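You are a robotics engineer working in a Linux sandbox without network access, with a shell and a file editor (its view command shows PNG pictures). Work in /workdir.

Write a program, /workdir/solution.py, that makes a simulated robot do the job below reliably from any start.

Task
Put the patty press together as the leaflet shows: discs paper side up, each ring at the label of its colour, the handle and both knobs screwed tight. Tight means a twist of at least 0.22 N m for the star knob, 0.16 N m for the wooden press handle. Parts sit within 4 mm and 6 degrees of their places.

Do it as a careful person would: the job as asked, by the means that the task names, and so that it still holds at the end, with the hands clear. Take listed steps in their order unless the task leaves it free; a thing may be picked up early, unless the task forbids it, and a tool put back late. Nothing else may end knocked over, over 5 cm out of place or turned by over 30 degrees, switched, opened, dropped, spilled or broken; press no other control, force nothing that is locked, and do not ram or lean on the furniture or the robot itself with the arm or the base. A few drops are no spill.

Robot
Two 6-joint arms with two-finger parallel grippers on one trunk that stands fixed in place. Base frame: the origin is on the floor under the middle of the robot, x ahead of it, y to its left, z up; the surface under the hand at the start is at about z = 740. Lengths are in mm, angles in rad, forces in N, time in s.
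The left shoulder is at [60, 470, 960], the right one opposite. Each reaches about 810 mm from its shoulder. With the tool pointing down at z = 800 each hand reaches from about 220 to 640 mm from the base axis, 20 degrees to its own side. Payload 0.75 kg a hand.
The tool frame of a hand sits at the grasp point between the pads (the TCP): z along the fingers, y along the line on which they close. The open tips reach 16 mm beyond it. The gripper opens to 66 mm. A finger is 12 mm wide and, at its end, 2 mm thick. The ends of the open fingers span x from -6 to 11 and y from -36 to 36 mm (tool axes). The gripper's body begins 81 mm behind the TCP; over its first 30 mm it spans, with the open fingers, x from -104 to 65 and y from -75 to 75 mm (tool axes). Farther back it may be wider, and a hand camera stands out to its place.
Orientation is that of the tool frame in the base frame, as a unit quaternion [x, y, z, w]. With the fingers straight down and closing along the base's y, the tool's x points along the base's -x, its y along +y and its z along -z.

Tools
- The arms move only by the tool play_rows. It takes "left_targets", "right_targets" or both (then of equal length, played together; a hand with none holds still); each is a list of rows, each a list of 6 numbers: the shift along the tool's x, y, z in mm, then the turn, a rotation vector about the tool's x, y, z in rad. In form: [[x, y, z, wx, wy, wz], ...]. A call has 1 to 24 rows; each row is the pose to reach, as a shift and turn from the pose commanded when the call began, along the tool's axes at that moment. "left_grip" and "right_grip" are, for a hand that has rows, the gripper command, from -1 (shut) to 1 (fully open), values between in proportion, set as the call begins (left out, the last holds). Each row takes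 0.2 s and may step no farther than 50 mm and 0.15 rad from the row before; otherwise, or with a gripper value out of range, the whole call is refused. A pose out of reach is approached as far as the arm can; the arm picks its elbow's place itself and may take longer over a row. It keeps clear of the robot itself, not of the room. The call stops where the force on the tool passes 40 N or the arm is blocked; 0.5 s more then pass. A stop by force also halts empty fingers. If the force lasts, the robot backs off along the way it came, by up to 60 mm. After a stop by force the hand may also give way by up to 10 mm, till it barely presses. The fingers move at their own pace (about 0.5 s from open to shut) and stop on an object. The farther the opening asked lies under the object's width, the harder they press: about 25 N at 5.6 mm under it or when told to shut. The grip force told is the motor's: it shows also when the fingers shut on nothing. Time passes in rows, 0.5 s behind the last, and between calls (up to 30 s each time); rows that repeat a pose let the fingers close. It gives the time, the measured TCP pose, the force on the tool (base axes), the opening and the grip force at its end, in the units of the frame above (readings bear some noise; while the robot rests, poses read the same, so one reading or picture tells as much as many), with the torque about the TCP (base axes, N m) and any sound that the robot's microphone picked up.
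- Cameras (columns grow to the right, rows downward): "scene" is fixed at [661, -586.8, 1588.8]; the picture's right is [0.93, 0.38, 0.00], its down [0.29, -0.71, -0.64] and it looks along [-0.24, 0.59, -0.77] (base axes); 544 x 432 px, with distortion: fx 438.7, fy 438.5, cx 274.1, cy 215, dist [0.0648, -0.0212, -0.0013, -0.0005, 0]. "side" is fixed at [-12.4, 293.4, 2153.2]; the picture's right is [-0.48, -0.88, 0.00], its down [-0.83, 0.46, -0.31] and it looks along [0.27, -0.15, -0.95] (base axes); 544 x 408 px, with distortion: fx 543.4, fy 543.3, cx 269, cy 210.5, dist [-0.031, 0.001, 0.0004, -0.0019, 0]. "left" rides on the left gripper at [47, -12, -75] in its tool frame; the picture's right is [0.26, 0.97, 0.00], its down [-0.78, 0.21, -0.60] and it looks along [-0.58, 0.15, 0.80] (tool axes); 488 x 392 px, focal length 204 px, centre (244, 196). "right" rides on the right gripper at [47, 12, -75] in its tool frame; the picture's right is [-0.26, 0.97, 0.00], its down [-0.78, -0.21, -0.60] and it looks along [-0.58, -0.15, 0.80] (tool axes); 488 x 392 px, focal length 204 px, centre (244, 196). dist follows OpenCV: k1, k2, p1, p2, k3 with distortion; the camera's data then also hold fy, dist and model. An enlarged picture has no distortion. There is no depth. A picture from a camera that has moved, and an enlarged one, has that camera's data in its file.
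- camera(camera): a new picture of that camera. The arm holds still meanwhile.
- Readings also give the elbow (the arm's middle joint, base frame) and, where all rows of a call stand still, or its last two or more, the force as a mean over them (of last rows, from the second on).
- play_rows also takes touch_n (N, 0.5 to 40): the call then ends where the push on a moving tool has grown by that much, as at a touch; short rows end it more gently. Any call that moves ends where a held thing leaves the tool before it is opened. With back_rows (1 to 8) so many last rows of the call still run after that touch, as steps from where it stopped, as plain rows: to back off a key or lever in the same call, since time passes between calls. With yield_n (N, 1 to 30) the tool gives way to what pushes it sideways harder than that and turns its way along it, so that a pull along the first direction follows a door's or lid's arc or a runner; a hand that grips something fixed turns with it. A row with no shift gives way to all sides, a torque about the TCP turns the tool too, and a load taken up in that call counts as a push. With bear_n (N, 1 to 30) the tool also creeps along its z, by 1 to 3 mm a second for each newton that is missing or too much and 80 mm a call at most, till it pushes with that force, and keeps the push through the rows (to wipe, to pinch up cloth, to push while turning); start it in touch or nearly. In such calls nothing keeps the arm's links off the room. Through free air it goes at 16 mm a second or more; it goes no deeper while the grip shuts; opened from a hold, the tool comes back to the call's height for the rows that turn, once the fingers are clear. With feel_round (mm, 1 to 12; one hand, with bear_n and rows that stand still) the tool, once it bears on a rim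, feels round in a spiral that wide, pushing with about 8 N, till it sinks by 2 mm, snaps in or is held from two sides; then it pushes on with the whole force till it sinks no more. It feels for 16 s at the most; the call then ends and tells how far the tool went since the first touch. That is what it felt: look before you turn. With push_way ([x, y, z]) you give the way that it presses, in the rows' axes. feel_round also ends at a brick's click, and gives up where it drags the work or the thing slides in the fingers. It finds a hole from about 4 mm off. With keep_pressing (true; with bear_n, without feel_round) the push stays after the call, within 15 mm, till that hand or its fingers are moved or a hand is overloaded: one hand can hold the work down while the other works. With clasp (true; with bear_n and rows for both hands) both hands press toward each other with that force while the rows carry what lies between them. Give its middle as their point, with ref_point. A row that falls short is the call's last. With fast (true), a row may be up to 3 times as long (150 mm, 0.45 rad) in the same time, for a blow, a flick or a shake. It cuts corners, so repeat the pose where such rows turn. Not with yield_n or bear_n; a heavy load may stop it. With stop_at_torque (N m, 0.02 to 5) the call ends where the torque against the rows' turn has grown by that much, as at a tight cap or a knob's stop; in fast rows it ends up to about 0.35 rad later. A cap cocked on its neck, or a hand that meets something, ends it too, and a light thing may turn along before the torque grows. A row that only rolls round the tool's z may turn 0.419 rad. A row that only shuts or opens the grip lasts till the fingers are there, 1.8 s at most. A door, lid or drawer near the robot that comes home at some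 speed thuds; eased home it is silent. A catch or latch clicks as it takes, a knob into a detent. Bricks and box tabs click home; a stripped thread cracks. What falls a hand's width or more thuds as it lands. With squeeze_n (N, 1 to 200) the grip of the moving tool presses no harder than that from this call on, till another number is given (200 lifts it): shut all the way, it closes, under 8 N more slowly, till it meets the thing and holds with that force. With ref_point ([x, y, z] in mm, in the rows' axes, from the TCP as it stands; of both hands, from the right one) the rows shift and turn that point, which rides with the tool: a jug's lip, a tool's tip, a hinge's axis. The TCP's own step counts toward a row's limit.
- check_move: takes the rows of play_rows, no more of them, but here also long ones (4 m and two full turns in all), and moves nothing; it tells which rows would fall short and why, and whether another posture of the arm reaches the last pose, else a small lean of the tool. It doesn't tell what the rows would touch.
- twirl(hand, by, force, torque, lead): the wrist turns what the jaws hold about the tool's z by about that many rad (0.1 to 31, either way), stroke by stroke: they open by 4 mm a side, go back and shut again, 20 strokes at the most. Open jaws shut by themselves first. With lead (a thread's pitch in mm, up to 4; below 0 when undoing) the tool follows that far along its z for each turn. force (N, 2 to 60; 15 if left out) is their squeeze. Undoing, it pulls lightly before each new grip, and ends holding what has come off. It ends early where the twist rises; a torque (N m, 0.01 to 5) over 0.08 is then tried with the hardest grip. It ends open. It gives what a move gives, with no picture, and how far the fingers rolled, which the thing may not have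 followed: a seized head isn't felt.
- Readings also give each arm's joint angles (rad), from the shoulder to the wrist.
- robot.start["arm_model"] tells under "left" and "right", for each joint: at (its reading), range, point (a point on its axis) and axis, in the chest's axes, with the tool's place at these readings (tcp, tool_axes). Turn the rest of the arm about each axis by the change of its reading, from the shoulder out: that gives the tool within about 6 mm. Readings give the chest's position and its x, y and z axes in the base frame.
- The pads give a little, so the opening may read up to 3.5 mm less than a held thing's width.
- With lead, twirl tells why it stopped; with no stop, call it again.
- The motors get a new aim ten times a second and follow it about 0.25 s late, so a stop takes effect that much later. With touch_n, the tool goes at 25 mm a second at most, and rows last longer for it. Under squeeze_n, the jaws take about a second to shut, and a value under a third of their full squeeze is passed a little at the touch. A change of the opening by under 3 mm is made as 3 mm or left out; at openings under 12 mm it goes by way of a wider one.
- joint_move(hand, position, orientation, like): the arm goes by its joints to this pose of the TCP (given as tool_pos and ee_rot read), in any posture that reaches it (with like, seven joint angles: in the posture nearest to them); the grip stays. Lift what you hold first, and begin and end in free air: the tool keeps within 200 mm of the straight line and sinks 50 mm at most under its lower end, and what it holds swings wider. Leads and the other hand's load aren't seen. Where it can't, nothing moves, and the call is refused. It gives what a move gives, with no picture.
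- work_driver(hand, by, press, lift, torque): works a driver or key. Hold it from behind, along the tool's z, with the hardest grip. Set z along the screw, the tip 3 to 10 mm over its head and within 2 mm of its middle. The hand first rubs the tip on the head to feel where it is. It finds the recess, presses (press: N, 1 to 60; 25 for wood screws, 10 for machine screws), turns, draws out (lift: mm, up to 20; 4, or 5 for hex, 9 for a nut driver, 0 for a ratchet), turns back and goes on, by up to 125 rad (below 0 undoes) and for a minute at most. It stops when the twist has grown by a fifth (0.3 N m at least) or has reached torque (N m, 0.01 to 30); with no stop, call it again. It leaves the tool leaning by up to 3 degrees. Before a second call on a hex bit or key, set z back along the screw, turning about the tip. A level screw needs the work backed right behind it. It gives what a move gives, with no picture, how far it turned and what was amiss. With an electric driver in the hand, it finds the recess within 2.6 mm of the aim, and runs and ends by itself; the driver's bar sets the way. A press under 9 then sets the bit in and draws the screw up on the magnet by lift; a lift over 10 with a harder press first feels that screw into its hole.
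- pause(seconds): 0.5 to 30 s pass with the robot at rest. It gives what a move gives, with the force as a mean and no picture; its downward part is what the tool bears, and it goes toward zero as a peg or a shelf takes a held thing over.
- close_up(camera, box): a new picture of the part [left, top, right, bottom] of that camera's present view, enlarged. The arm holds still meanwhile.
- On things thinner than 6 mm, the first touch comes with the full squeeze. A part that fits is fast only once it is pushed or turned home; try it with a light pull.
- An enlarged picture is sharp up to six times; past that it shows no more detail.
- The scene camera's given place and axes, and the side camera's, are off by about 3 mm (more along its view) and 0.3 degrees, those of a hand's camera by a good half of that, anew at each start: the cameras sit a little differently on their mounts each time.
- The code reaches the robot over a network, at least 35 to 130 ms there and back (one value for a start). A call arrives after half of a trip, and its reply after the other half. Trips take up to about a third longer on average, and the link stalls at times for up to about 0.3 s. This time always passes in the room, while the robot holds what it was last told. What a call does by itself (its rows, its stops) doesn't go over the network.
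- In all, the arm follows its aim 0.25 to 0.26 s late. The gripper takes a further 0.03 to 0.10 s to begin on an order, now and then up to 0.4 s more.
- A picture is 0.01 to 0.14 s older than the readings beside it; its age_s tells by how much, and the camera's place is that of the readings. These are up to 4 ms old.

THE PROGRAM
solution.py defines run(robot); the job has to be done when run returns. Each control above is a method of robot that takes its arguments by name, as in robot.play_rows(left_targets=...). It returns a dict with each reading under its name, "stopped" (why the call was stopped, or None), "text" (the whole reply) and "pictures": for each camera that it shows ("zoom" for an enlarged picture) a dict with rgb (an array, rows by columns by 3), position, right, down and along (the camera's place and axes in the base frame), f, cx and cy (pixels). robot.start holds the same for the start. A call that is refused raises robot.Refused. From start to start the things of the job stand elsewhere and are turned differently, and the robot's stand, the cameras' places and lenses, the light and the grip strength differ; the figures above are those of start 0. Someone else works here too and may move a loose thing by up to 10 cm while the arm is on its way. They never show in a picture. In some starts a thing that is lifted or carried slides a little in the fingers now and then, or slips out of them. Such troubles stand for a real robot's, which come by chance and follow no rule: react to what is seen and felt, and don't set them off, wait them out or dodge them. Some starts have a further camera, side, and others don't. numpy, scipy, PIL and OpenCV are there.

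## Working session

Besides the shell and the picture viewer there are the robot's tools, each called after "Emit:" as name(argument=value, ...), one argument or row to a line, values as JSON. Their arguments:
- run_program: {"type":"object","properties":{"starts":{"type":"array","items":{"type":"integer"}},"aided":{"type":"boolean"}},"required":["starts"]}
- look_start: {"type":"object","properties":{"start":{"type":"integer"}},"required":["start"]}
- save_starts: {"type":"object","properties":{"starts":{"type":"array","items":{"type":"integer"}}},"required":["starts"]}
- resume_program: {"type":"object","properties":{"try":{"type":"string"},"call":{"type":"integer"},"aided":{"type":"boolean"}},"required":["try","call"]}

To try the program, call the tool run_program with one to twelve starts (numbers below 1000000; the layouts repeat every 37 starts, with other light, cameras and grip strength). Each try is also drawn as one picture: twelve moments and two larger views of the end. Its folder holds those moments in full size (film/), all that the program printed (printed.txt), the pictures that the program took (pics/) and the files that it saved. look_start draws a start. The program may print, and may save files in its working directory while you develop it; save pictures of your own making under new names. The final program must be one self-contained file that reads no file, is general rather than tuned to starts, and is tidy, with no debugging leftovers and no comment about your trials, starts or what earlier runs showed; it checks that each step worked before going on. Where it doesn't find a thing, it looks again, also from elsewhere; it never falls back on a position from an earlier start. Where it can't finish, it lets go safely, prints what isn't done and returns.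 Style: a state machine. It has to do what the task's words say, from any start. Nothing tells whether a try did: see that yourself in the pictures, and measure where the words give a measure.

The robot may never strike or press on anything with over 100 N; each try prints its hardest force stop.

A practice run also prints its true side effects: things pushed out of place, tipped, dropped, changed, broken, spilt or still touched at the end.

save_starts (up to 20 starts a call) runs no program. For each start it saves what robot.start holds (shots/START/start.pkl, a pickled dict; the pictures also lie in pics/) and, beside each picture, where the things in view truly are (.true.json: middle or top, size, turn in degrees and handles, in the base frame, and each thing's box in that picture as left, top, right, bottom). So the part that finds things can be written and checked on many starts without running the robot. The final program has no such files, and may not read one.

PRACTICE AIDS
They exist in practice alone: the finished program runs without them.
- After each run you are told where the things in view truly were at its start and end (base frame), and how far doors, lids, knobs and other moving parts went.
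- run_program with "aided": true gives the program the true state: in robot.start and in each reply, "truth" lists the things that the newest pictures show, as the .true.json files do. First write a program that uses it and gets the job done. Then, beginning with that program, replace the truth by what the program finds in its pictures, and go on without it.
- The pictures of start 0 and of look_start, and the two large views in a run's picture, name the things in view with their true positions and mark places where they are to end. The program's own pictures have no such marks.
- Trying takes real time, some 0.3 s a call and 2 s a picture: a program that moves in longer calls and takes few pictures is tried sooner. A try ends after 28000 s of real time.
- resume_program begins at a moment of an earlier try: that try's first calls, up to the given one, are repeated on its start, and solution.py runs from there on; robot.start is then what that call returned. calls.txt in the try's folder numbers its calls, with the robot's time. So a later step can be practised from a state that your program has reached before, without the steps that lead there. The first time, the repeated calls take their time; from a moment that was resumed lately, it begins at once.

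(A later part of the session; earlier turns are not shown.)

```bash
cd /workdir && cat src/i_plan.py src/e_kin.py
```

```text
# ---------------------------------------------------------------------------
# Planning: which hand takes a part, how it leans, and where the part is set down between
# ---------------------------------------------------------------------------

LEANS = (0, 8, 16, 23, 30, 36, 42, 48, 53, 58, 70, 82, 95, 110, 122, -15, -30, -40, -55, -70, -82, -95, -110, -122)
SPIN = 15 * DEG
RELAY_COST = 3.0


def pad_of(kind):
    """The point of the tool that comes to lie on a part's axis."""
    depth = {DISC: 3.5, BAR: 4.0}.get(kind, 8.0)
    return np.array([3.4 - 0.2 * depth, 0, 15.7 - depth])


def grasp(kind, lean):
    """The tool's pose on a part, in the part's axes; lean is in degrees."""
    R, pad = pointing(0, lean * DEG), pad_of(kind)
    tips = (np.array([(-1.6, 0, 15.7), (8.3, 0, 15.7)]) - pad) @ R[2]
    return pose(max(kind.grip, kind.floor + 1.5 - tips.min()) * UP - R @ pad, R)


def opening(kind):
    return min(OPEN, kind.width + 18)


@functools.cache
def fingers(kind):
    return finger_skin(opening(kind))


@dataclass
class Way:
    """A pose of a hand on a part."""
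    hand: Hand
    lean: float
    tool: np.ndarray
    cost: float
    grip: np.ndarray = None     # the tool's pose in the part's axes

    def follow(self, kind, T):
        """Moves the tool's pose along with a part that is found at T."""
        spin = heading((inv(T) @ self.tool @ inv(self.grip))[:, 0])
        period = {BAR: math.pi, KNOB: math.pi / 3}.get(kind)
        self.tool = T @ upright((0, 0, 0), round(spin / period) * period if period else spin) @ self.grip


def cost_of(hand, kind, tool, room, lift, margin=4):
    """How awkward a pose of the tool is, and that pose raised by lift; infinite if it won't do."""
    if tool[2, 2] > -0.5:
        return math.inf
    postures = [hand.angles_for(T) for T in (tool, shifted(tool, lift * UP))]
    slack = min(map(hand.link.slack, postures))
    if slack < 0:
        return math.inf
    body, tips = room.clearance(apply(tool, GRIPPER_BODY)), room.clearance(apply(tool, fingers(kind)), 0)
    if body < margin or tips < 2:
        return math.inf
    lean, (_, _, _, twist, _, roll) = math.acos(-tool[2, 2]), np.abs(postures[0])
    return (10 * max(0, 0.3 - slack) + 60 * max(0, 0.12 - slack) + 8 / body + 5 / tips - 0.6
            + 1.6 * lean ** 2 + 0.3 * twist + 0.1 * roll ** 2)


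def spins_for(kind, T, free):
    """Turns about a part's axis from which it may be held; free, where the part's own turn is still open."""
    if T[2, 2] < 0.7:
        down = heading(-T[2, :3])
        return np.array([down, down + math.pi])
    if kind is BAR:
        return np.r_[3:10, 15:22] * SPIN
    if kind is KNOB and not free:
        return np.arange(6) * 60 * DEG
    return np.arange(24) * SPIN - heading(T[:, 0])


def costs_round(hand, kind, T, lean, spins, room, lift):
    tools = [T @ upright((0, 0, 0), spin) @ grasp(kind, lean) for spin in spins]
    return tools, np.array([cost_of(hand, kind, tool, room, lift) for tool in tools])


def ways(hands, kind, T, room, free=False, lift=45.0, turning=False, only=None):
    """The best way to hold a part at T for each hold; if turning, with room to turn it clockwise.

    A hold is what stays while the part is carried: the hand, its lean and, for the bar, its turn about the stud.
    """
    found, spins = {}, spins_for(kind, T, free)
    for hand in hands:
        if norm(T[:3, 3] - hand.link.shoulder) > 810:
            continue
        for lean in LEANS:
            if (only is not None and not any(hold[:2] == (hand, lean) for hold in only)) or (
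                    T[2, 2] > 0.95 and abs(lean) > 60):
                continue
            tools, costs = costs_round(hand, kind, T, lean, spins, room, lift)
            if turning:
                costs = np.max([np.roll(costs, k) for k in range(4)], axis=0)
            for k in np.argsort(costs)[:np.isfinite(costs).sum()]:
                hold = hand, lean, round(spins[k] / SPIN) % 12 if kind is BAR else 0
                found.setdefault(hold, Way(hand, lean, tools[k], costs[k] + 1.5 * hand.failures[lean], inv(T) @ tools[k]))
    return found


def cramped_ways(hands, thing, room):
    """Ways to hold a part where the usual ones are blocked: at finer angles, higher up, or rolled round a lying one."""
    kind, T, found = thing.kind, thing.T, []
    twists = (0, -12, 12, -24, 24) if not thing.stands else (0,) if kind in (KNOB, BAR) else (0, 7.5)
    spins = [spin + twist * DEG for spin in spins_for(kind, T, False) for twist in twists]
    rises = (0, 6) if thing.stands and kind not in (DISC, BAR) else (0,)
    for lean, spin, rise in itertools.product(range(-124, 125, 4), spins, rises):
        tool = T @ upright((0, 0, 0), spin) @ grasp(kind, lean)
        rise = max(rise, TABLE + 1.5 - apply(tool, fingers(kind))[:, 2].min())
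        tool = shifted(tool, rise * UP)
        for hand in hands if rise <= 6 else ():
            cost = cost_of(hand, kind, tool, room, 45.0, 2) + 0.3 * rise + 1.5 * hand.failures[lean]
            if np.isfinite(cost):
                found.append(Way(hand, lean, tool, cost, inv(T) @ tool))
    return found


@dataclass
class Move:
    """A pick and a put; spot is the part's pose on the table, or None if it goes into the press."""
    pick: Way = None
    put: Way = None
    spot: np.ndarray = None
    cost: float = math.inf


def joined(picks, puts, spot=None):
    moves = [Move(way, puts[key], spot, way.cost + puts[key].cost) for key, way in picks.items() if key in puts]
    return min(moves, key=lambda move: move.cost, default=Move())


def free_spots(world, room, kind, reachers):
    """Points of the table with room for a part, the roomy ones that are handy for two hands first."""
    low, high = world.ground.outline.min(0), world.ground.outline.max(0)
    rim = np.array([level(angle) for angle in np.arange(0, 2 * math.pi, 0.15)])
    spots = []
    for x in np.arange(low[0], high[0], 10.0):
        for y in np.arange(low[1], high[1], 10.0):
            spot = np.array([x, y, TABLE])
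            reach = [norm(spot - hand.link.shoulder) for hand in reachers]
            if max(reach) < 760 and world.ground.depth(spot) > kind.radius / 2 + 18 and room.clearance(spot[None], 0) >= 22:
                margin = room.clearance(spot + max(kind.radius, 22) * rim, 0)
                if margin >= 4:
                    spots.append((sum(max(0, r - 560) ** 2 for r in reach) + 1e5 / margin
                                  + 20 * norm(spot - world.calibration.base[:3, 3]), x, y))
    kept = []
    for _, x, y in sorted(spots):
        if all(math.hypot(x - other[0], y - other[1]) > 35 for other in kept):
            kept.append(np.array([x, y, 0]))
    return kept


def plan_move(world, hands, thing, slot):
    """The next move that brings a part to its slot: straight there, or by way of the table."""
    kind, room, place = thing.kind, world.room(thing), world.place_of(slot)
    picks = ways(hands, kind, thing.T, room)
    puts = ways(hands, kind, place, room, True, slot.entry - slot.seat + 30, slot.twist > 0)
    best = joined(picks, puts)
    if not puts or kind is BAR:
        return best
    if not picks:
        return plan_shift(world, hands, thing, cramped_ways(hands, thing, room))
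    cheapest = [min(found.values(), key=lambda way: way.cost) for found in (picks, puts)]
    least = sum(way.cost for way in cheapest) + RELAY_COST
    spots = free_spots(world, room, kind, [way.hand for way in cheapest]) if best.cost > least else []
    for count, spot in enumerate(spots[:30]):
        if count >= 6 and np.isfinite(best.cost):
            break
        T = pose(spot + TABLE * UP)
        there = ways(hands, kind, T, room, True, only={*picks, *puts})
        move = joined(picks, there, T)
        move.cost += joined(there, puts).cost + RELAY_COST
        best = min(best, move, key=lambda m: m.cost)
    return best if np.isfinite(best.cost) else plan_shift(world, hands, thing, picks.values())


def plan_shift(world, hands, thing, picks):
    """A move that takes a part as it rests to a spot where it is easier to get at, or to stand up."""
    kind, room, best = thing.kind, world.room(thing), Move()
    picks = sorted(picks, key=lambda way: way.cost)[:12]
    spots = free_spots(world, room, kind, [picks[0].hand]) if picks and thing.home is None else []
    later = world.later_room(kind)
    for count, spot in enumerate(spots[:30]):
        if count >= 4 and np.isfinite(best.cost):
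            break
        standing = ways(hands, kind, pose(spot + TABLE * UP), later, True)
        for yaw in np.arange(0, 360, 30) * DEG:
            carry = upright(spot, yaw) @ pose(thing.middle * (-1, -1, 0))
            there = standing if thing.stands else ways(hands, kind, carry @ thing.T, later, only=standing)
            for pick in picks:
                put = Way(pick.hand, pick.lean, carry @ pick.tool, cost_of(pick.hand, kind, carry @ pick.tool, room, 45.0))
                move = Move(pick, put, carry @ thing.T, pick.cost + put.cost + joined(there, standing).cost + RELAY_COST)
                best = min(best, move, key=lambda m: m.cost)
    return best


def plan_clearing(world, hands, thing):
    """A move that takes a part away in time, if the growing press would make it much harder to get at."""
    if thing.kind is BAR or norm(thing.middle - world.calibration.base[:3, 3]) > 260:
        return Move()
    later = min((way.cost for way in ways(hands, thing.kind, thing.T, world.later_room(thing.kind)).values()),
                default=math.inf)
    if later < 2 * RELAY_COST:
        return Move()
    room = world.room(thing)
    picks = ways(hands, thing.kind, thing.T, room).values() or cramped_ways(hands, thing, room)
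    return plan_shift(world, hands, thing, [way for way in picks if way.cost + RELAY_COST < later])


def plan_return(world, thing, pick):
    """The move that takes a held part back to where it last rested on the table."""
    if thing.home is None:
        return Move(pick, pick, thing.table_pose)
    if thing.kind is BAR:
        return Move(pick, Way(pick.hand, pick.lean, thing.home @ inv(thing.T) @ pick.tool, 0), thing.home)
    for way in ways([pick.hand], thing.kind, thing.home, world.room(), True, only={(pick.hand, pick.lean)}).values():
        return Move(pick, way, thing.home)
    raise Trouble(f"there is no place to put the {thing.kind.name} down")


@dataclass
class Strokes:
    """How a hand screws a part down: from the turn `first` about the part, by span at a time."""
    hand: Hand
    lean: float = 0.0
    first: float = 0.0
    span: float = 0.0
    cost: float = math.inf


def plan_strokes(hand, kind, T, room):
    spins, best = np.arange(0, 2 * math.pi - 0.01, SPIN), Strokes(hand)
    for lean in [lean for lean in LEANS if 0 <= lean <= 50]:
        tools, costs = costs_round(hand, kind, upright(T[:3, 3]), lean, spins, room, 5.0)
        rolls = [hand.angles_for(tool)[5] for tool in tools]
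        for first in range(len(spins)):
            worst = costs[first]
            for count in range(1, 17):
                worst = max(worst, costs[first - count])
                if not np.isfinite(worst) or abs(rolls[first - count] - rolls[first - count + 1]) > 1:
                    break
                cost = worst + 20 / count + 1.5 * hand.failures[lean]
                if count >= (6 if kind is KNOB else 4) and cost < best.cost:
                    best = Strokes(hand, lean, spins[first], count * SPIN, cost)
    return best


def viewpoints(hand, point, room, distance=190.0):
    """Poses from which the hand's camera has a clear view of a point, the handiest first."""
    found = []
    for lean in (0, 15, 30, 45):
        for turn in (0, -0.6, 0.6, -1.2, 1.2):
            R = pointing(heading(point - hand.link.shoulder) + turn, lean * DEG)
            tool = pose(point - R @ (hand.mount[:3, 3] + distance * np.array([-0.25, 0, 0.97])), R)
            gripper = apply(tool, np.vstack([GRIPPER_BODY, finger_skin(OPEN)]))
            if hand.link.slack(hand.angles_for(tool)) > 0.14 and room.clearance(gripper) >= 14:
                found.append((lean + 25 * abs(turn), tool))
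    return [tool for _, tool in sorted(found, key=lambda f: f[0])]


def hover_over(tool, room, points, height=65.0):
    """A pose straight over a tool's pose, and one beside that from which the camera looks down on it."""
    back = max(0.0, -tool[2, 0] - 0.25) * 1.4 * height * level(heading(tool[:, 2]))
    for up in np.arange(height, height + 130, 10):
        over, beside = shifted(tool, up * UP), shifted(tool, up * UP - back)
        if room.clearance(apply(beside, points)) >= 8:
            return over, beside
    return (shifted(tool, height * UP),) * 2


def route(hand, target, room, points):
    """Postures that take the hand to target with points (tool axes) well over all that stands between."""
    start, best, widest = hand.T, None, 2
    for draw_in in (0, 120):
        for height in np.arange(min(start[2, 3], target[2, 3]), 1100, 20):
            stops = [shifted(T, max(0, height - T[2, 3]) * UP) for T in (start, target)]
            if draw_in:
                middle = hand.pose_at(np.mean([hand.angles_for(T) for T in stops], axis=0))
                stops.insert(1, shifted(middle, draw_in * level(heading(hand.link.shoulder - middle[:3, 3]))))
            if min(hand.link.slack(hand.angles_for(T)) for T in stops) < -0.02:
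                continue
            margin = 22
            for q in (q for pair in zip(stops, stops[1:]) for q in hand.arc(*pair, 14.0)):
                cloud = apply(hand.pose_at(q), points)
                margin = min(margin, room.clearance(cloud) if cloud[:, 2].min() > TABLE + 50 else 0)
                if margin <= widest:
                    break
            if margin > widest:
                best, widest = stops, margin
            if widest >= 14:
                break
        if widest >= 14:
            break
    if best is None:
        raise Trouble("there is no clear way for the " + hand.side + " hand")
    return (hand.line(start, best[0]) + [q for pair in zip(best, best[1:]) for q in hand.arc(*pair)]
            + hand.line(best[-1], target))

# ---------------------------------------------------------------------------
# Arm kinematics
# ---------------------------------------------------------------------------

class Linkage:
    """A six-joint arm with a spherical wrist. Joint angles are those of a right arm."""

    def __init__(self, start, side):
        model = start["arm_model"][side]
        used = [0, 1, 3, 4, 5, 6]
        points = np.array(model["point"], float) + start["chest position"]
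        self.signs = np.array([-1, 1, 1, -1, 1, -1] if side == "left" else [1] * 6)
        self.limits = np.sort(np.array(model["range"])[used] * self.signs[:, None], axis=1)
        self.shoulder, upper = points[1], points[3] - points[1]
        self.upper, self.fore = norm(upper), norm(points[5] - points[3])
        self.hand = norm(np.array(model["tcp"]) + start["chest position"] - points[5])
        self.crook = math.atan2(norm(upper[:2]), upper[2]) - model["at"][1]
        self.used = used

    def angles(self, reading):
        return np.array(reading)[self.used] * self.signs

    def forward(self, q):
        waist = rot(q[0] * UP)
        elbow = self.shoulder + self.upper * waist @ rot((q[1] + self.crook) * EY) @ UP
        R = waist @ rot((q[1] + q[2]) * EY)
        wrist = elbow + self.fore * R[:, 2]
        R = R @ rot(q[3] * UP) @ rot(q[4] * EY) @ rot(q[5] * UP)
        return pose(wrist + self.hand * R[:, 2], R)

    def wrist(self, T):
        return T[:3, 3] - self.hand * T[:3, 2]

    def slopes(self, q):
        """Shift and turn of the tool per turn of each joint."""
        here = self.forward(q)
        return np.stack([change(here, self.forward(q + step)) for step in 1e-5 * np.eye(6)], 1) / 1e-5

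    def inverse(self, T):
        """Joint angles with the elbow up and the wrist bent down; out of reach, the arm is straight."""
        reach = self.wrist(T) - self.shoulder
        span = norm(reach)
        cosine = min(1.0, (span ** 2 - self.upper ** 2 - self.fore ** 2) / (2 * self.upper * self.fore))
        bend = math.acos(cosine)
        lift = (math.atan2(norm(reach[:2]), reach[2]) - self.crook
                - math.atan2(self.fore * math.sin(bend), self.upper + self.fore * cosine))
        waist, elbow = heading(reach), bend + self.crook
        W = (rot(waist * UP) @ rot((lift + elbow) * EY)).T @ T[:3, :3]
        return np.array([waist, lift, elbow, math.atan2(W[1, 2], W[0, 2]),
                         math.acos(np.clip(W[2, 2], -1, 1)), math.atan2(W[2, 1], -W[2, 0])])

    def slack(self, q):
        """How far (rad) a posture is from the joints' ends and from postures that are hard to steer."""
        ends = min((q - self.limits[:, 0]).min(), (self.limits[:, 1] - q).min())
        return min(3 * (ends - 0.008), (q[2] - self.crook - 0.28) * 0.55, (q[4] - 0.1) * 0.75, 1.9 - abs(q[3]))
```

```bash
cd /workdir && cat src/f_hand.py src/d_parts.py
```

```text
# ---------------------------------------------------------------------------
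# Calibration: a Kalman filter over both arms' errors and the place of the base
# ---------------------------------------------------------------------------

class Calibration:
    """Each arm has lasting joint offsets, offsets that change with its posture, and an offset of the tool."""

    LASTING = np.array([14, 8, 8, 35, 25, 50]) / 1000
    PASSING = np.array([1.5, 2.5, 2.5, 6, 6, 5]) / 1000
    TOOL = np.array([0.8, 0.8, 0.8, 0.004, 0.004, 0.004])
    FLOOR = scatter(0.12, 0.12, 0.0008, 0.0008)
    ARMS = {"left": slice(0, 18), "right": slice(18, 36)}
    BASE = slice(36, 39)

    def __init__(self):
        arm = np.r_[self.LASTING, self.PASSING, self.TOOL]
        self.x, self.P = np.zeros(39), np.diag(np.r_[arm, arm, 0, 0, 0] ** 2)

    def offsets(self, side):
        lasting, passing, tool = self.x[self.ARMS[side]].reshape(3, 6)
        return lasting + passing, changed(np.eye(4), tool)

    def travel(self, side, angle):
        """Forgets what holds only near a posture, as the joints turn by angle."""
        keep, renew = np.ones(39), np.zeros(39)
        rows = np.arange(39)[self.ARMS[side]][6:12]
        keep[rows] = math.exp(-angle / 0.8 - 0.01)
        renew[rows] = (1 - keep[rows] ** 2) * self.PASSING ** 2
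        self.x, self.P = keep * self.x, self.P * np.outer(keep, keep) + np.diag(renew)

    @property
    def base(self):
        x, y, yaw = self.x[self.BASE]
        return upright((x, y, TABLE + PLATE), yaw)

    def put_base(self, T, side, yaw):
        self.x[self.BASE] = T[0, 3], T[1, 3], heading(T[:, 0])
        self.P[self.BASE], self.P[:, self.BASE] = 0, 0
        self.loosen_base(side, yaw)

    def loosen_base(self, side, yaw):
        self.P[self.BASE, self.BASE] += np.diag(np.square([side, side, yaw]))

    def slopes(self, hand, T, on_base):
        """How the pose at which a hand's camera finds a thing changes with the state."""
        H = np.zeros((6, 39))
        joints = hand.link.slopes(hand.q + self.offsets(hand.side)[0])
        tool = np.kron(np.eye(2), hand.T[:3, :3])
        H[:, self.ARMS[hand.side]] = -lever(T[:3, 3] - hand.T[:3, 3]) @ np.hstack([joints, joints, tool])
        if on_base:
            H[:, self.BASE] = lever(T[:3, 3] - self.base[:3, 3])[:, [0, 1, 5]]
        return H

    def expect(self, hand, T, own, on_base=False):
        """Where the camera should find a thing at T whose own pose has the covariance own."""
        H = self.slopes(hand, T, on_base)
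        return Fit(T, H @ self.P @ H.T + own + self.FLOOR)

    def learn(self, hand, prior, fit, on_base=False):
        """Takes in a fit that was made from an expected pose; returns the thing's pose in the room."""
        seen = inv(hand.T) @ fit.T
        gain = self.P @ self.slopes(hand, prior.T, on_base).T @ np.linalg.inv(prior.spread)
        self.x = self.x + gain @ fit.moved
        kept = np.linalg.inv(np.linalg.inv(prior.spread) + np.linalg.inv(
            np.linalg.inv(np.linalg.inv(fit.spread) - np.linalg.inv(prior.spread) * 0.999) + self.FLOOR))
        self.P = self.P - gain @ (prior.spread - kept) @ gain.T
        return hand.T @ seen


# ---------------------------------------------------------------------------
# A hand with its camera
# ---------------------------------------------------------------------------

OPEN = 66.0
DOWN = 2.2      # so little above its aim, a tool counts as down


class Trouble(Exception):
    """A step didn't work."""


class Stopped(Trouble):
    """The robot ended a move early."""


class Hand:
    """Moves by joint angles. Each joint sags and sticks within a band of lags, so the commands lead by that much."""

    # The band's middle and half width in mrad, each as a constant and per mm that the joint lifts the tool in a radian.
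    SAG = np.array([[0, -4, -4.1, 0, -1, 0], [0, 0.031, 0.009, 0.054, 0.025, 0]]) / 1000
    STICK = np.array([[1.8, 4, 5.4, 2.8, 3.7, 2.6], [0, -0.0175, 0, 0, 0, 0]]) / 1000
    LEAST = np.array([0.6, 1.0, 1.5, 2.0, 2.0, 2.0]) / 1000     # a joint doesn't turn back for less
    STEERING = np.array([1.0, 0, 0, 1.5, 3.0, 3.0])             # shares of the joints in small corrections
    NOISE, ENCODER = np.array([0.15, 0.15, 0.15, 0.002, 0.002, 0.002]), 0.0005

    def __init__(self, robot, side, calibration):
        self.robot, self.side, self.calibration = robot, side, calibration
        self.link = Linkage(robot.start, side)
        self.mount, self.measured = camera_mount(side), False
        self.q = self.link.angles(robot.start[side + "_joint angles"])
        self.take(robot.start)
        self.command, self.sense = self.q.copy(), np.zeros(6)    # sense: the way that each joint turned last
        self.failures = Counter()                                # of each lean, in the present step

    def take(self, reply):
        read = pose(reply[self.side + "_tool_pos"], Rotation.from_quat(reply[self.side + "_ee_rot"]).as_matrix())
        before, q = self.q, self.link.angles(reply[self.side + "_joint angles"])
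        slopes = self.link.slopes(q) / self.NOISE[:, None]
        miss = change(self.link.forward(q), read) / self.NOISE
        self.q = q + np.linalg.solve(slopes.T @ slopes + np.eye(6) / self.ENCODER ** 2, slopes.T @ miss)
        self.calibration.travel(self.side, norm(self.q - before))
        self.width, self.squeeze = reply[self.side + "_gripper_width"], reply[self.side + "_grasp_force"]
        self.force, self.torque = (np.array(reply[self.side + key]) for key in ("_ft_force", "_wrist_torque"))
        self.reply = reply

    def pose_at(self, q):
        offsets, tool = self.calibration.offsets(self.side)
        return self.link.forward(q + offsets) @ tool

    def angles_for(self, T):
        offsets, tool = self.calibration.offsets(self.side)
        return self.link.inverse(T @ inv(tool)) - offsets

    @property
    def T(self):
        """The true pose of the tool, as far as it is known."""
        return self.pose_at(self.q)

    def lag(self, q, sense):
        weights = np.stack([np.ones(6), self.link.slopes(q)[2]])
        return ((self.SAG + sense * self.STICK) * weights).sum(0)

    def anchor(self, command):
        """Sets the joints' commands outright, which clears the error that rows add up."""
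        T = self.link.forward(command)
        try:
            self.take(self.robot.joint_move(hand=self.side, position=T[:3, 3].tolist(),
                                            orientation=Rotation.from_matrix(T[:3, :3]).as_quat().tolist(),
                                            like=list(self.reply[self.side + "_joint angles"])))
            self.command = command
        except self.robot.Refused:
            self.send([command] * 2)

    def relax(self):
        """Puts each joint's command in the middle of its band, so that the tool presses on nothing."""
        self.sense = np.zeros(6)
        self.anchor(self.q + self.lag(self.q, self.sense))

    def send(self, commands, width=None, **options):
        """Plays commanded joint angles as rows."""
        if width is not None:
            options[self.side + "_grip"] = float(np.clip(2 * width / OPEN - 1, -1, 1))
        steps = []
        for a, b in zip([self.command, *commands], commands):
            parts = (apart(self.link.forward(a), self.link.forward(b)) / (44, 0.135)).max()
            steps += list(np.linspace(a, b, int(parts) + 2)[1:])
        for first in range(0, len(steps), 24):
            back, batch = inv(self.link.forward(self.command)), steps[first:first + 24]
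            rows = [change(np.eye(4), back @ self.link.forward(q)).tolist() for q in batch]
            self.take(self.robot.play_rows(**{self.side + "_targets": rows}, **options))
            self.command = batch[-1]
            if stop := self.reply["stopped"]:
                self.relax()
                raise Stopped(stop)

    def commands_for(self, postures):
        """Yields for each posture the commands that lead to it; joints that turn back first take up their slack."""
        at, command = self.q, self.command
        extra = np.clip(command - at - self.lag(at, self.sense), -0.05, 0.05)
        for q in postures:
            onward = np.sign(q - at) == self.sense
            turns = ~onward & (np.abs(q - at) > self.LEAST)
            self.sense = np.where(turns, np.sign(q - at), self.sense)
            lag = self.lag(q, self.sense) + extra
            slack = [np.where(turns, at + lag, command)] if turns[1:3].any() else []
            at = np.where(onward | turns, q, at)
            command = at + lag
            yield slack + [command]

    def follow(self, postures, **options):
        """Goes through postures in one flowing move; returns the torque on the tool at its end."""
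        steps = list(self.commands_for(postures))
        for slack in steps[0][:-1]:     # not as a row: a stop on torque takes its axis from the first row
            self.anchor(slack)
        self.send([commands[-1] for commands in steps + steps[-1:]], **options)
        torque = self.torque
        self.relax()
        return torque

    def step_through(self, postures):
        """Goes through postures that lie close together one by one, which is more exact."""
        for q, commands in zip(postures, self.commands_for(postures)):
            for command in commands:
                self.anchor(command)
                if self.reply["stopped"] or (command is commands[-1] and apart(self.pose_at(q), self.T)[0] > 18):
                    self.relax()
                    raise Stopped("the hand is held up")

    def line(self, start, end, step=20.0):
        """The postures along a straight line."""
        distance, angle = apart(start, end)
        count = max(1, math.ceil(max(distance / step, angle / 0.08)))
        return [self.angles_for(between(start, end, (k + 1) / count)) for k in range(count)]

    def arc(self, start, end, step=28.0):
        """The postures between two poses as each joint turns evenly."""
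        first, last, count = self.angles_for(start), self.angles_for(end), 1
        while True:
            postures = np.linspace(first, last, count + 1)
            poses = [self.link.forward(q) for q in postures]
            if all(d < step and a < step / 280 for d, a in map(apart, poses, poses[1:])):
                return list(postures[1:])
            count += 1 + count // 4

    def glide(self, *stops):
        """Goes along straight lines."""
        self.step_through([q for pair in zip((self.T, *stops), stops) for q in self.line(*pair)])

    def sweep_to(self, T, **options):
        self.follow(self.arc(self.T, T), **options)

    def rise(self, height):
        self.glide(shifted(self.T, height * UP))

    def circle(self, start, point, angle, sink, step=0.1, **options):
        """Turns from the pose start about the vertical through a point (tool axes) and sinks meanwhile.

        Returns the torque about the vertical at the end.
        """
        count, pivot = math.ceil(abs(angle) / step), apply(start, point)
        return self.follow([self.angles_for(shifted(turned(start, share * angle * UP, pivot), -share * sink * UP))
                            for share in np.arange(1, count + 1) / count], **options)[2]

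    def miss(self, T, point):
        """The shift of a point (tool axes) and the turn that the tool lacks to the pose T."""
        return change(self.T @ pose(point), T @ pose(point))

    def steer(self, T, point, drop, yaw_arm=0.0):
        """Goes down by drop and meanwhile brings a point (tool axes) over where it is at the pose T.

        yaw_arm is the distance from the point at which a turn about the vertical matters.
        """
        miss = self.miss(T, point)
        if norm(miss[:2]) > 2.2 or norm(miss[3:5]) > 0.022 or abs(miss[5]) > 0.05:
            self.step_through([self.angles_for(shifted(T, -(miss[2] + drop) * UP))])
            return
        rows = np.eye(6)[[0, 1, 5]] * np.array([[1], [1], [max(yaw_arm, 10)]])
        slopes = lever(self.T[:3, :3] @ point) @ self.link.slopes(self.q) * self.STEERING
        shares = np.linalg.lstsq(rows @ slopes, rows @ miss * (0.7, 0.7, 0.7 * (yaw_arm > 0)), rcond=None)[0]
        drop = max(drop + slopes[2] @ shares, 0.3 * drop)
        self.step_through([self.angles_for(shifted(self.T, -drop * UP)) + self.STEERING * shares])

    def come_down_to(self, T):
        """Goes to a pose from straight above."""
        self.glide(shifted(T, max(8.0, self.T[2, 3] - T[2, 3] - 10) * UP), T)

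    def lower(self, T, point, stride, give=3.5, guided=False, yaw_arm=0.0):
        """Steps down to T till the tool is held up by give; returns how far above T a point (tool axes) ends.

        If guided, the tool keeps to the upright line that it is on. Held up early, it eases off and tries once more.
        """
        for eased in (False, True):
            above, behind = -self.miss(T, point)[2], 0.0
            while above > 0.6 and behind < give:
                drop = min(stride, max(above, 1.5))
                self.steer(self.T if guided else T, point, drop, yaw_arm)
                before, above = above, -self.miss(T, point)[2]
                short = drop - (before - above)
                behind = behind + short if short > 0.4 * drop else 0.0
            if above < DOWN or eased:
                return above
            self.relax()

    def grip(self, width):
        self.send([self.command] * 4, width)

    def picture(self, data):
        """A picture of this hand's camera, placed in tool axes and with the fingers masked."""
        picture = Picture(data, self.mount)
        for hull in finger_hulls(self.width):
            picture.cover(hull)
        return picture

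    def look(self):
        """A wide picture, placed in the room."""
        return self.placed(self.picture(self.robot.camera(camera=self.side)["pictures"][self.side]))

    def look_at(self, points, border=12):
        """An enlarged picture round points, all in tool axes."""
        local = apply(inv(self.mount), points)
        pixels = WIDE_SIZE / 2 + WIDE_F * local[:, :2] / np.maximum(local[:, 2:], 10)
        low, high = np.clip([pixels.min(0) - border, pixels.max(0) + border], 0, WIDE_SIZE)
        half = WIDE_SIZE / 2 * np.clip(((high - low) / WIDE_SIZE).max(), 0.18, 1)
        middle = np.clip((low + high) / 2, half, WIDE_SIZE - half)
        box = [int(v) for v in np.r_[middle - half, middle + half]]
        return self.picture(self.robot.close_up(camera=self.side, box=box)["pictures"]["zoom"])

    def look_closely(self, kind, T, border=12):
        """An enlarged picture of a part in the room."""
        return self.placed(self.look_at(apply(inv(self.T) @ T, kind.skin), border))

    def placed(self, picture):
        picture.place = self.T @ self.mount
        return picture

    def find_mount(self):
        """Measures where the camera sits, from the open fingertips; False if they aren't made out."""
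        shape = fingertip_shape(self.width)
        picture = self.look_at([(x, y, z) for x in (-14, 16) for y in (-44, 44) for z in (0, 16)])
        picture.covered[:] = 0
        prior = Fit(np.eye(4), scatter(1.6, 1.6, 0.003, 0.003))
        starts = sweep(picture, shape, [pose(depth * self.mount[:3, 2]) for depth in (-6, -3, 0, 3, 6)], 24, most=6)
        fit = max((refine([picture], shape, prior, T, reach=8) for T in starts), key=lambda f: f.support, default=prior)
        if fit.support > 0.85:
            self.mount = inv(fit.T) @ self.mount
        return fit.support > 0.85

# ---------------------------------------------------------------------------
# The parts, the leaflet and the gripper
# ---------------------------------------------------------------------------

TABLE = 740.0
REGION = np.array([(150, -700), (900, 700)])
PLATE, PIN_X, PIN_TOP, POST_X, POST_TOP = 14.0, 78.0, 4.6, 137.0, 100.0
TINTS = {"red": unit(np.array([2.0, -1, -1])), "yellow": unit(np.array([1.0, 0.4, -1.4])),
         "green": unit(np.array([-1.0, 1.4, -0.4]))}
LIGHTER = unit(np.ones(3))
LABEL_X, LABEL_Y = dict(zip(TINTS, (-PIN_X, 0.0, PIN_X))), -44.0


def base_shape():
    """Its origin is on the plate at the middle pin; x runs from the red label to the green one."""
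    shape = Shape().box((-159.2, -55, -PLATE), (159.2, 39, 0)).rectangle(-159.2, 159.2, -55, 39, 0, spacing=4)
    for colour, x in LABEL_X.items():
        shape.rectangle(x - 28, x + 28, LABEL_Y - 9.2, LABEL_Y + 9.2, 0, tint=-TINTS[colour], spacing=2.5)
        shape.tube(0, 3.6, 0, PIN_TOP, x).circle(2.6, PIN_TOP, x, 12, weight=0.4).circle(3.6, 0, x, 16, weight=0.4)
    for x in (-POST_X, POST_X):
        shape.tube(0, 4.9, 0, POST_TOP, x).flank(4.9, 3, 4.9, POST_TOP - 12, x, spacing=3)
        shape.circle(4.9, 0, x, 16, weight=0.5).circle(3.9, POST_TOP, x, 16, weight=0.5)
    return shape


def disc_shape():
    return (Shape().tube(0, 25.2, 0, 7.7).tube(0, 23.9, 0, 9).flank(25.25, 0, 25.25, 7.7)
            .circle(23.5, 9).circle(25.25, 7.7).circle(25.25, 0))


def ring_shape():
    return (Shape().tube(26, 29.5, 1, 25).tube(27, 29.5, 0, 26).flank(29.5, 0, 29.5, 26)
            .circle(29.5, 26).circle(29.5, 0).circle(27, 26).circle(26, 25).circle(26, 1))


def follower_shape():
    return (Shape().tube(0, 25, 0, 8.8).tube(0, 12, 0, 35).tube(0, 11, 0, 36)
            .flank(25.25, 1.2, 25.25, 9).flank(12, 11, 12, 35).circle(25.25, 9).circle(25.25, 1.2)
            .circle(12, 11, count=36).circle(12, 35, count=36).circle(11, 36, count=36))


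def sleeve_shape():
    return (Shape().tube(5.65, 11, 0, 45.1).tube(6.65, 11, 0, 46).flank(11, 0, 11, 46).circle(11, 0, count=36)
            .circle(10.95, 46, count=36).circle(6.65, 46, count=36).circle(5.65, 45.1, count=36))


def spring_shape():
    """Six turns of wire, which end on its x axis; the ridges of the top turn and those outside stand out."""
    turns = np.arange(6 * 14 + 1) / 14
    heights = np.interp(turns, (0, 0.8, 5.2, 6), (1.5, 2.48, 27.52, 28.5))
    shape, path = Shape(), np.array([7.77 * level(2 * math.pi * t) + z * UP for t, z in zip(turns, heights)])
    corners = shape.wire(path, 1.5, -0.13)
    for turn, middle, starts, ends in zip(turns, path, corners, corners[1:]):
        for a, b in zip(starts, ends):
            if turn >= 5 or norm(a[:2]) > 7.2:
                shape.line(a, b, a - middle, 1.0 if turn >= 5 else 3.0, weight=1.0 if turn >= 5 else 0.4)
    shape.rows = [np.vstack(shape.rows)]
    return shape


def far_spring_shape():
    """The spring as it looks where its coils can't be told apart."""
    shape = Shape().tube(7.2, 8.9, 0, 26).flank(9.2, 1, 9.2, 26, weight=0.6).circle(9.2, 1.3, count=24, weight=0.6)
    angle = -(np.arange(36)[:, None] + 0.5) * 10 * DEG
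    out = np.hstack([np.cos(angle), np.sin(angle), 0 * angle])
    for radius, z in ((6.1, 28.7), (6.85, 29.8), (8.35, 29.8), (9.1, 28.7)):
        shape.edge(radius * out + (z + 0.5 * angle) * UP, np.cross(UP, out), out)
    return shape


def knob_shape():
    """A lobe lies on its x axis."""
    shape = Shape().tube(0, 16.2, 9, 20.8).tube(0, 13.6, 9, 24).tube(0, 8, 0, 9)
    angle = np.arange(72)[:, None] * 5 * DEG
    out = np.hstack([np.cos(angle), np.sin(angle), 0 * angle])
    for mean, wave, z in ((14.8, 1.2, 24), (17.6, 1.4, 20.8), (17.6, 1.4, 9)):
        radius = mean + wave * np.cos(6 * angle)
        shape.edge(radius * out + z * UP, unit(radius * np.cross(UP, out) - 6 * wave * np.sin(6 * angle) * out), out)
    return shape


def handle_shape():
    """Its origin is at the narrow end, where the thread is."""
    profile = [(13.12, 0), (13.15, 16.3), (17.17, 26.4), (18.2, 36.5), (16.2, 44.6), (9.0, 48.7)]
    shape = Shape().circle(5.2, 0, count=16).circle(*profile[0], count=36).circle(*profile[-1], count=24, weight=0.15)
    shape.circle(*profile[-2], count=36, weight=0.4).circle(*profile[-3], count=36, weight=0.2)
    for low, high in zip(profile, profile[1:]):
        shape.flank(*low, *high, spacing=1.5)
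        radii, heights = np.linspace(low, high, 4).T
        for k in range(3):
            shape.tube(0, radii[k:k + 2].min(), *heights[k:k + 2])
    return shape


def bar_shape():
    """It has a hole for each post, and a stud for the handle."""
    shape = Shape().box((-154.6, -16.6, 0), (154.6, 16.6, 12))
    shape.rectangle(-154.6, 154.6, -16.6, 16.6, 12).rectangle(-155, 155, -17, 17, 0.4, weight=0.5)
    shape.circle(6.25, 12, -POST_X, 36).circle(6.25, 12, POST_X, 36)
    return shape.tube(0, 3.9, 12, 23).flank(3.9, 12, 3.9, 22.5).circle(3.2, 23.5, count=16).circle(3.9, 12, count=16)


def leaflet_shape():
    """The sheet; its origin is the middle of its lower edge, and x points through it to the back."""
    shape = Shape().box((0, -210, 0), (2, 210, 297))
    for a, b, across in (((-210, 0), (210, 0), -UP), ((-210, 297), (210, 297), UP),
                         ((-210, 0), (-210, 297), -EY), ((210, 0), (210, 297), EY)):
        shape.line((0, *a), (0, *b), across, spacing=8, tint=-unit(np.array([2.0, 1, 0])))
    return shape


def fingertip_shape(width):
    """The edges by which the fingertips stand out in the hand's own camera."""
    shape = Shape()
    for sign in (1, -1):
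        near, far, outer, far_root, near_root = (
            (x, sign * (width / 2 + y), z) for x, y, z in
            ((8.3, -0.07, 15.7), (-1.56, -0.07, 15.7), (8.3, 1.65, 15.7), (-11.9, 2.75, -14), (14.2, 14.8, -14)))
        shape.line(near, far, UP - sign * EY, 0.8, tint=LIGHTER).line(near, outer, UP, 0.6, tint=LIGHTER)
        shape.line(far, far_root, -EX - sign * EY, 1.5, tint=LIGHTER)
        shape.line(outer, near_root, EX + sign * EY, 1.5, tint=LIGHTER)
    return shape


def finger_hulls(width):
    """Corners of the convex pieces of both fingers, in tool axes."""
    blade = [(8.6, -0.3, 16), (8.6, 2, 16), (-1.9, -0.3, 16), (-1.9, 2, 16),
             (-25.5, 6.2, -55), (21, 6, -50), (21.5, 27, -45), (-21, 27, -45), (-25.5, 27, -55)]
    root = [(x, y, z) for y in (5, 27) for x, z in
            ((20, -43), (26, -44), (30, -48), (31, -54), (26, -60), (26, -80), (-22, -80), (-22, -55))]
    return [(np.array(hull, float) + (0, width / 2, 0)) * (1, sign, 1) for hull in (blade, root) for sign in (1, -1)]


def finger_skin(width):
    """Points on the outer faces of the fingers, in tool axes."""
    z = np.r_[15.7:-30:-3.5, -34:-72:-7]
    marks = (-50, -14, 15.7)
    low, high, thick = (np.interp(z, marks, ends) for ends in ((-25, -11.9, -1.6), (28, 14.2, 8.3), (27, 14.8, 1.7)))
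    return np.array([(x0 + a * (x1 - x0), sign * (width / 2 + b * y), depth)
                     for depth, x0, x1, y in zip(z, low, high, thick) for sign in (1, -1)
                     for a, b in ((0, 0.3), (0, 1), (0.25, 1), (0.5, 1), (0.75, 1), (1, 1), (1, 0.3))])


POSTS = Shape().tube(0, 4.9, 0, POST_TOP, -POST_X).tube(0, 4.9, 0, POST_TOP, POST_X)
GRIPPER_BODY = (Shape().box((-30, -77, -100), (30, 77, -72)).box((30, -34, -100), (67, 34, -71))
                .box((-111, -30, -152), (-30, 30, -94)).box((-38, -36, -240), (38, 36, -100)).skin(10.0))
WIDE_F, WIDE_SIZE = 204.1, np.array([488, 392])


def camera_mount(side):
    sign = 1 if side == "left" else -1
    along = unit(np.array([-0.5763, 0.153 * sign, 0.8027]))
    right = unit(np.cross(along, UP) * np.sign(np.cross(along, UP)[1]))
    return pose((47, -12 * sign, -75), np.stack([right, np.cross(along, right), along], 1))


@dataclass(eq=False)
class Kind:
    """A kind of part. Its origin is at its foot, and z is up when it stands as it does in the press."""
    name: str
    shape: Shape
    radius: float
    height: float
    rim: float              # height of the edges that stand out from above
    grip: float             # height at which the pads take it
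    width: float            # across the jaws
    looks: tuple            # ranges of brightness, warmth and greenness against the table
    yaws: tuple = (0.0,)    # turns about z that a search has to try
    sure: float = 0.62      # support from which a fit in an enlarged picture is believed
    floor: float = 0.0      # height of what the fingertips have to stay over
    far: Shape = None       # its shape in wide pictures

    def __post_init__(self):
        self.skin, self.far = self.shape.skin(4.0), self.far or self.shape

    def fills(self, width):
        """Whether jaws that have shut to a width can have this part between them."""
        return abs(width - self.width) < min(7, 0.6 * self.width)


STEEL = ((-0.6, 1.5), (0.1, 0.52), (-0.12, 0.08))
DISC = Kind("disc", disc_shape(), 25, 9, 9, 5.5, 50, ((-0.1, 0.9), (0.45, 1.2), (-0.12, 0.12)))
RINGS = {colour: Kind(colour + " ring", ring_shape(), 29.5, 26, 26, 17, 59, looks) for colour, looks in (
    ("red", ((-1.4, 0.2), (0.45, 2.2), (-1.2, -0.2))),
    ("yellow", ((-1.1, 0.5), (0.6, 2.2), (0.03, 0.6))),
    ("green", ((-1.4, 0.2), (-0.3, 0.45), (0.14, 0.9))))}
FOLLOWER = Kind("follower", follower_shape(), 25, 36, 9, 26, 24, STEEL)
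SLEEVE = Kind("sleeve", sleeve_shape(), 11, 46, 46, 33, 22, ((-1.8, -0.2), (-0.2, 0.35), (-0.1, 0.1)))
BAR = Kind("bar", bar_shape(), 17, 24, 12, 18, 7.8, STEEL, floor=12)
HANDLE = Kind("handle", handle_shape(), 18.2, 49, 37, 34, 36, ((-1.2, 0.3), (0.5, 1.5), (-0.25, 0.03)))
SPRING = Kind("spring", spring_shape(), 9.3, 30, 29, 18, 18.5, ((-0.9, 1.0), (0.03, 0.45), (-0.1, 0.08)),
              tuple(np.arange(28) * math.pi / 14), 0.52, far=far_spring_shape())
KNOB = Kind("knob", knob_shape(), 19, 24, 21, 16, 33, ((-1.4, 0.0), (0.0, 0.42), (-0.1, 0.08)),
            tuple(np.arange(0, 60, 12) * DEG), 0.55)
BASE = Kind("base", base_shape(), 0, POST_TOP, 0, 0, 0, STEEL)
```

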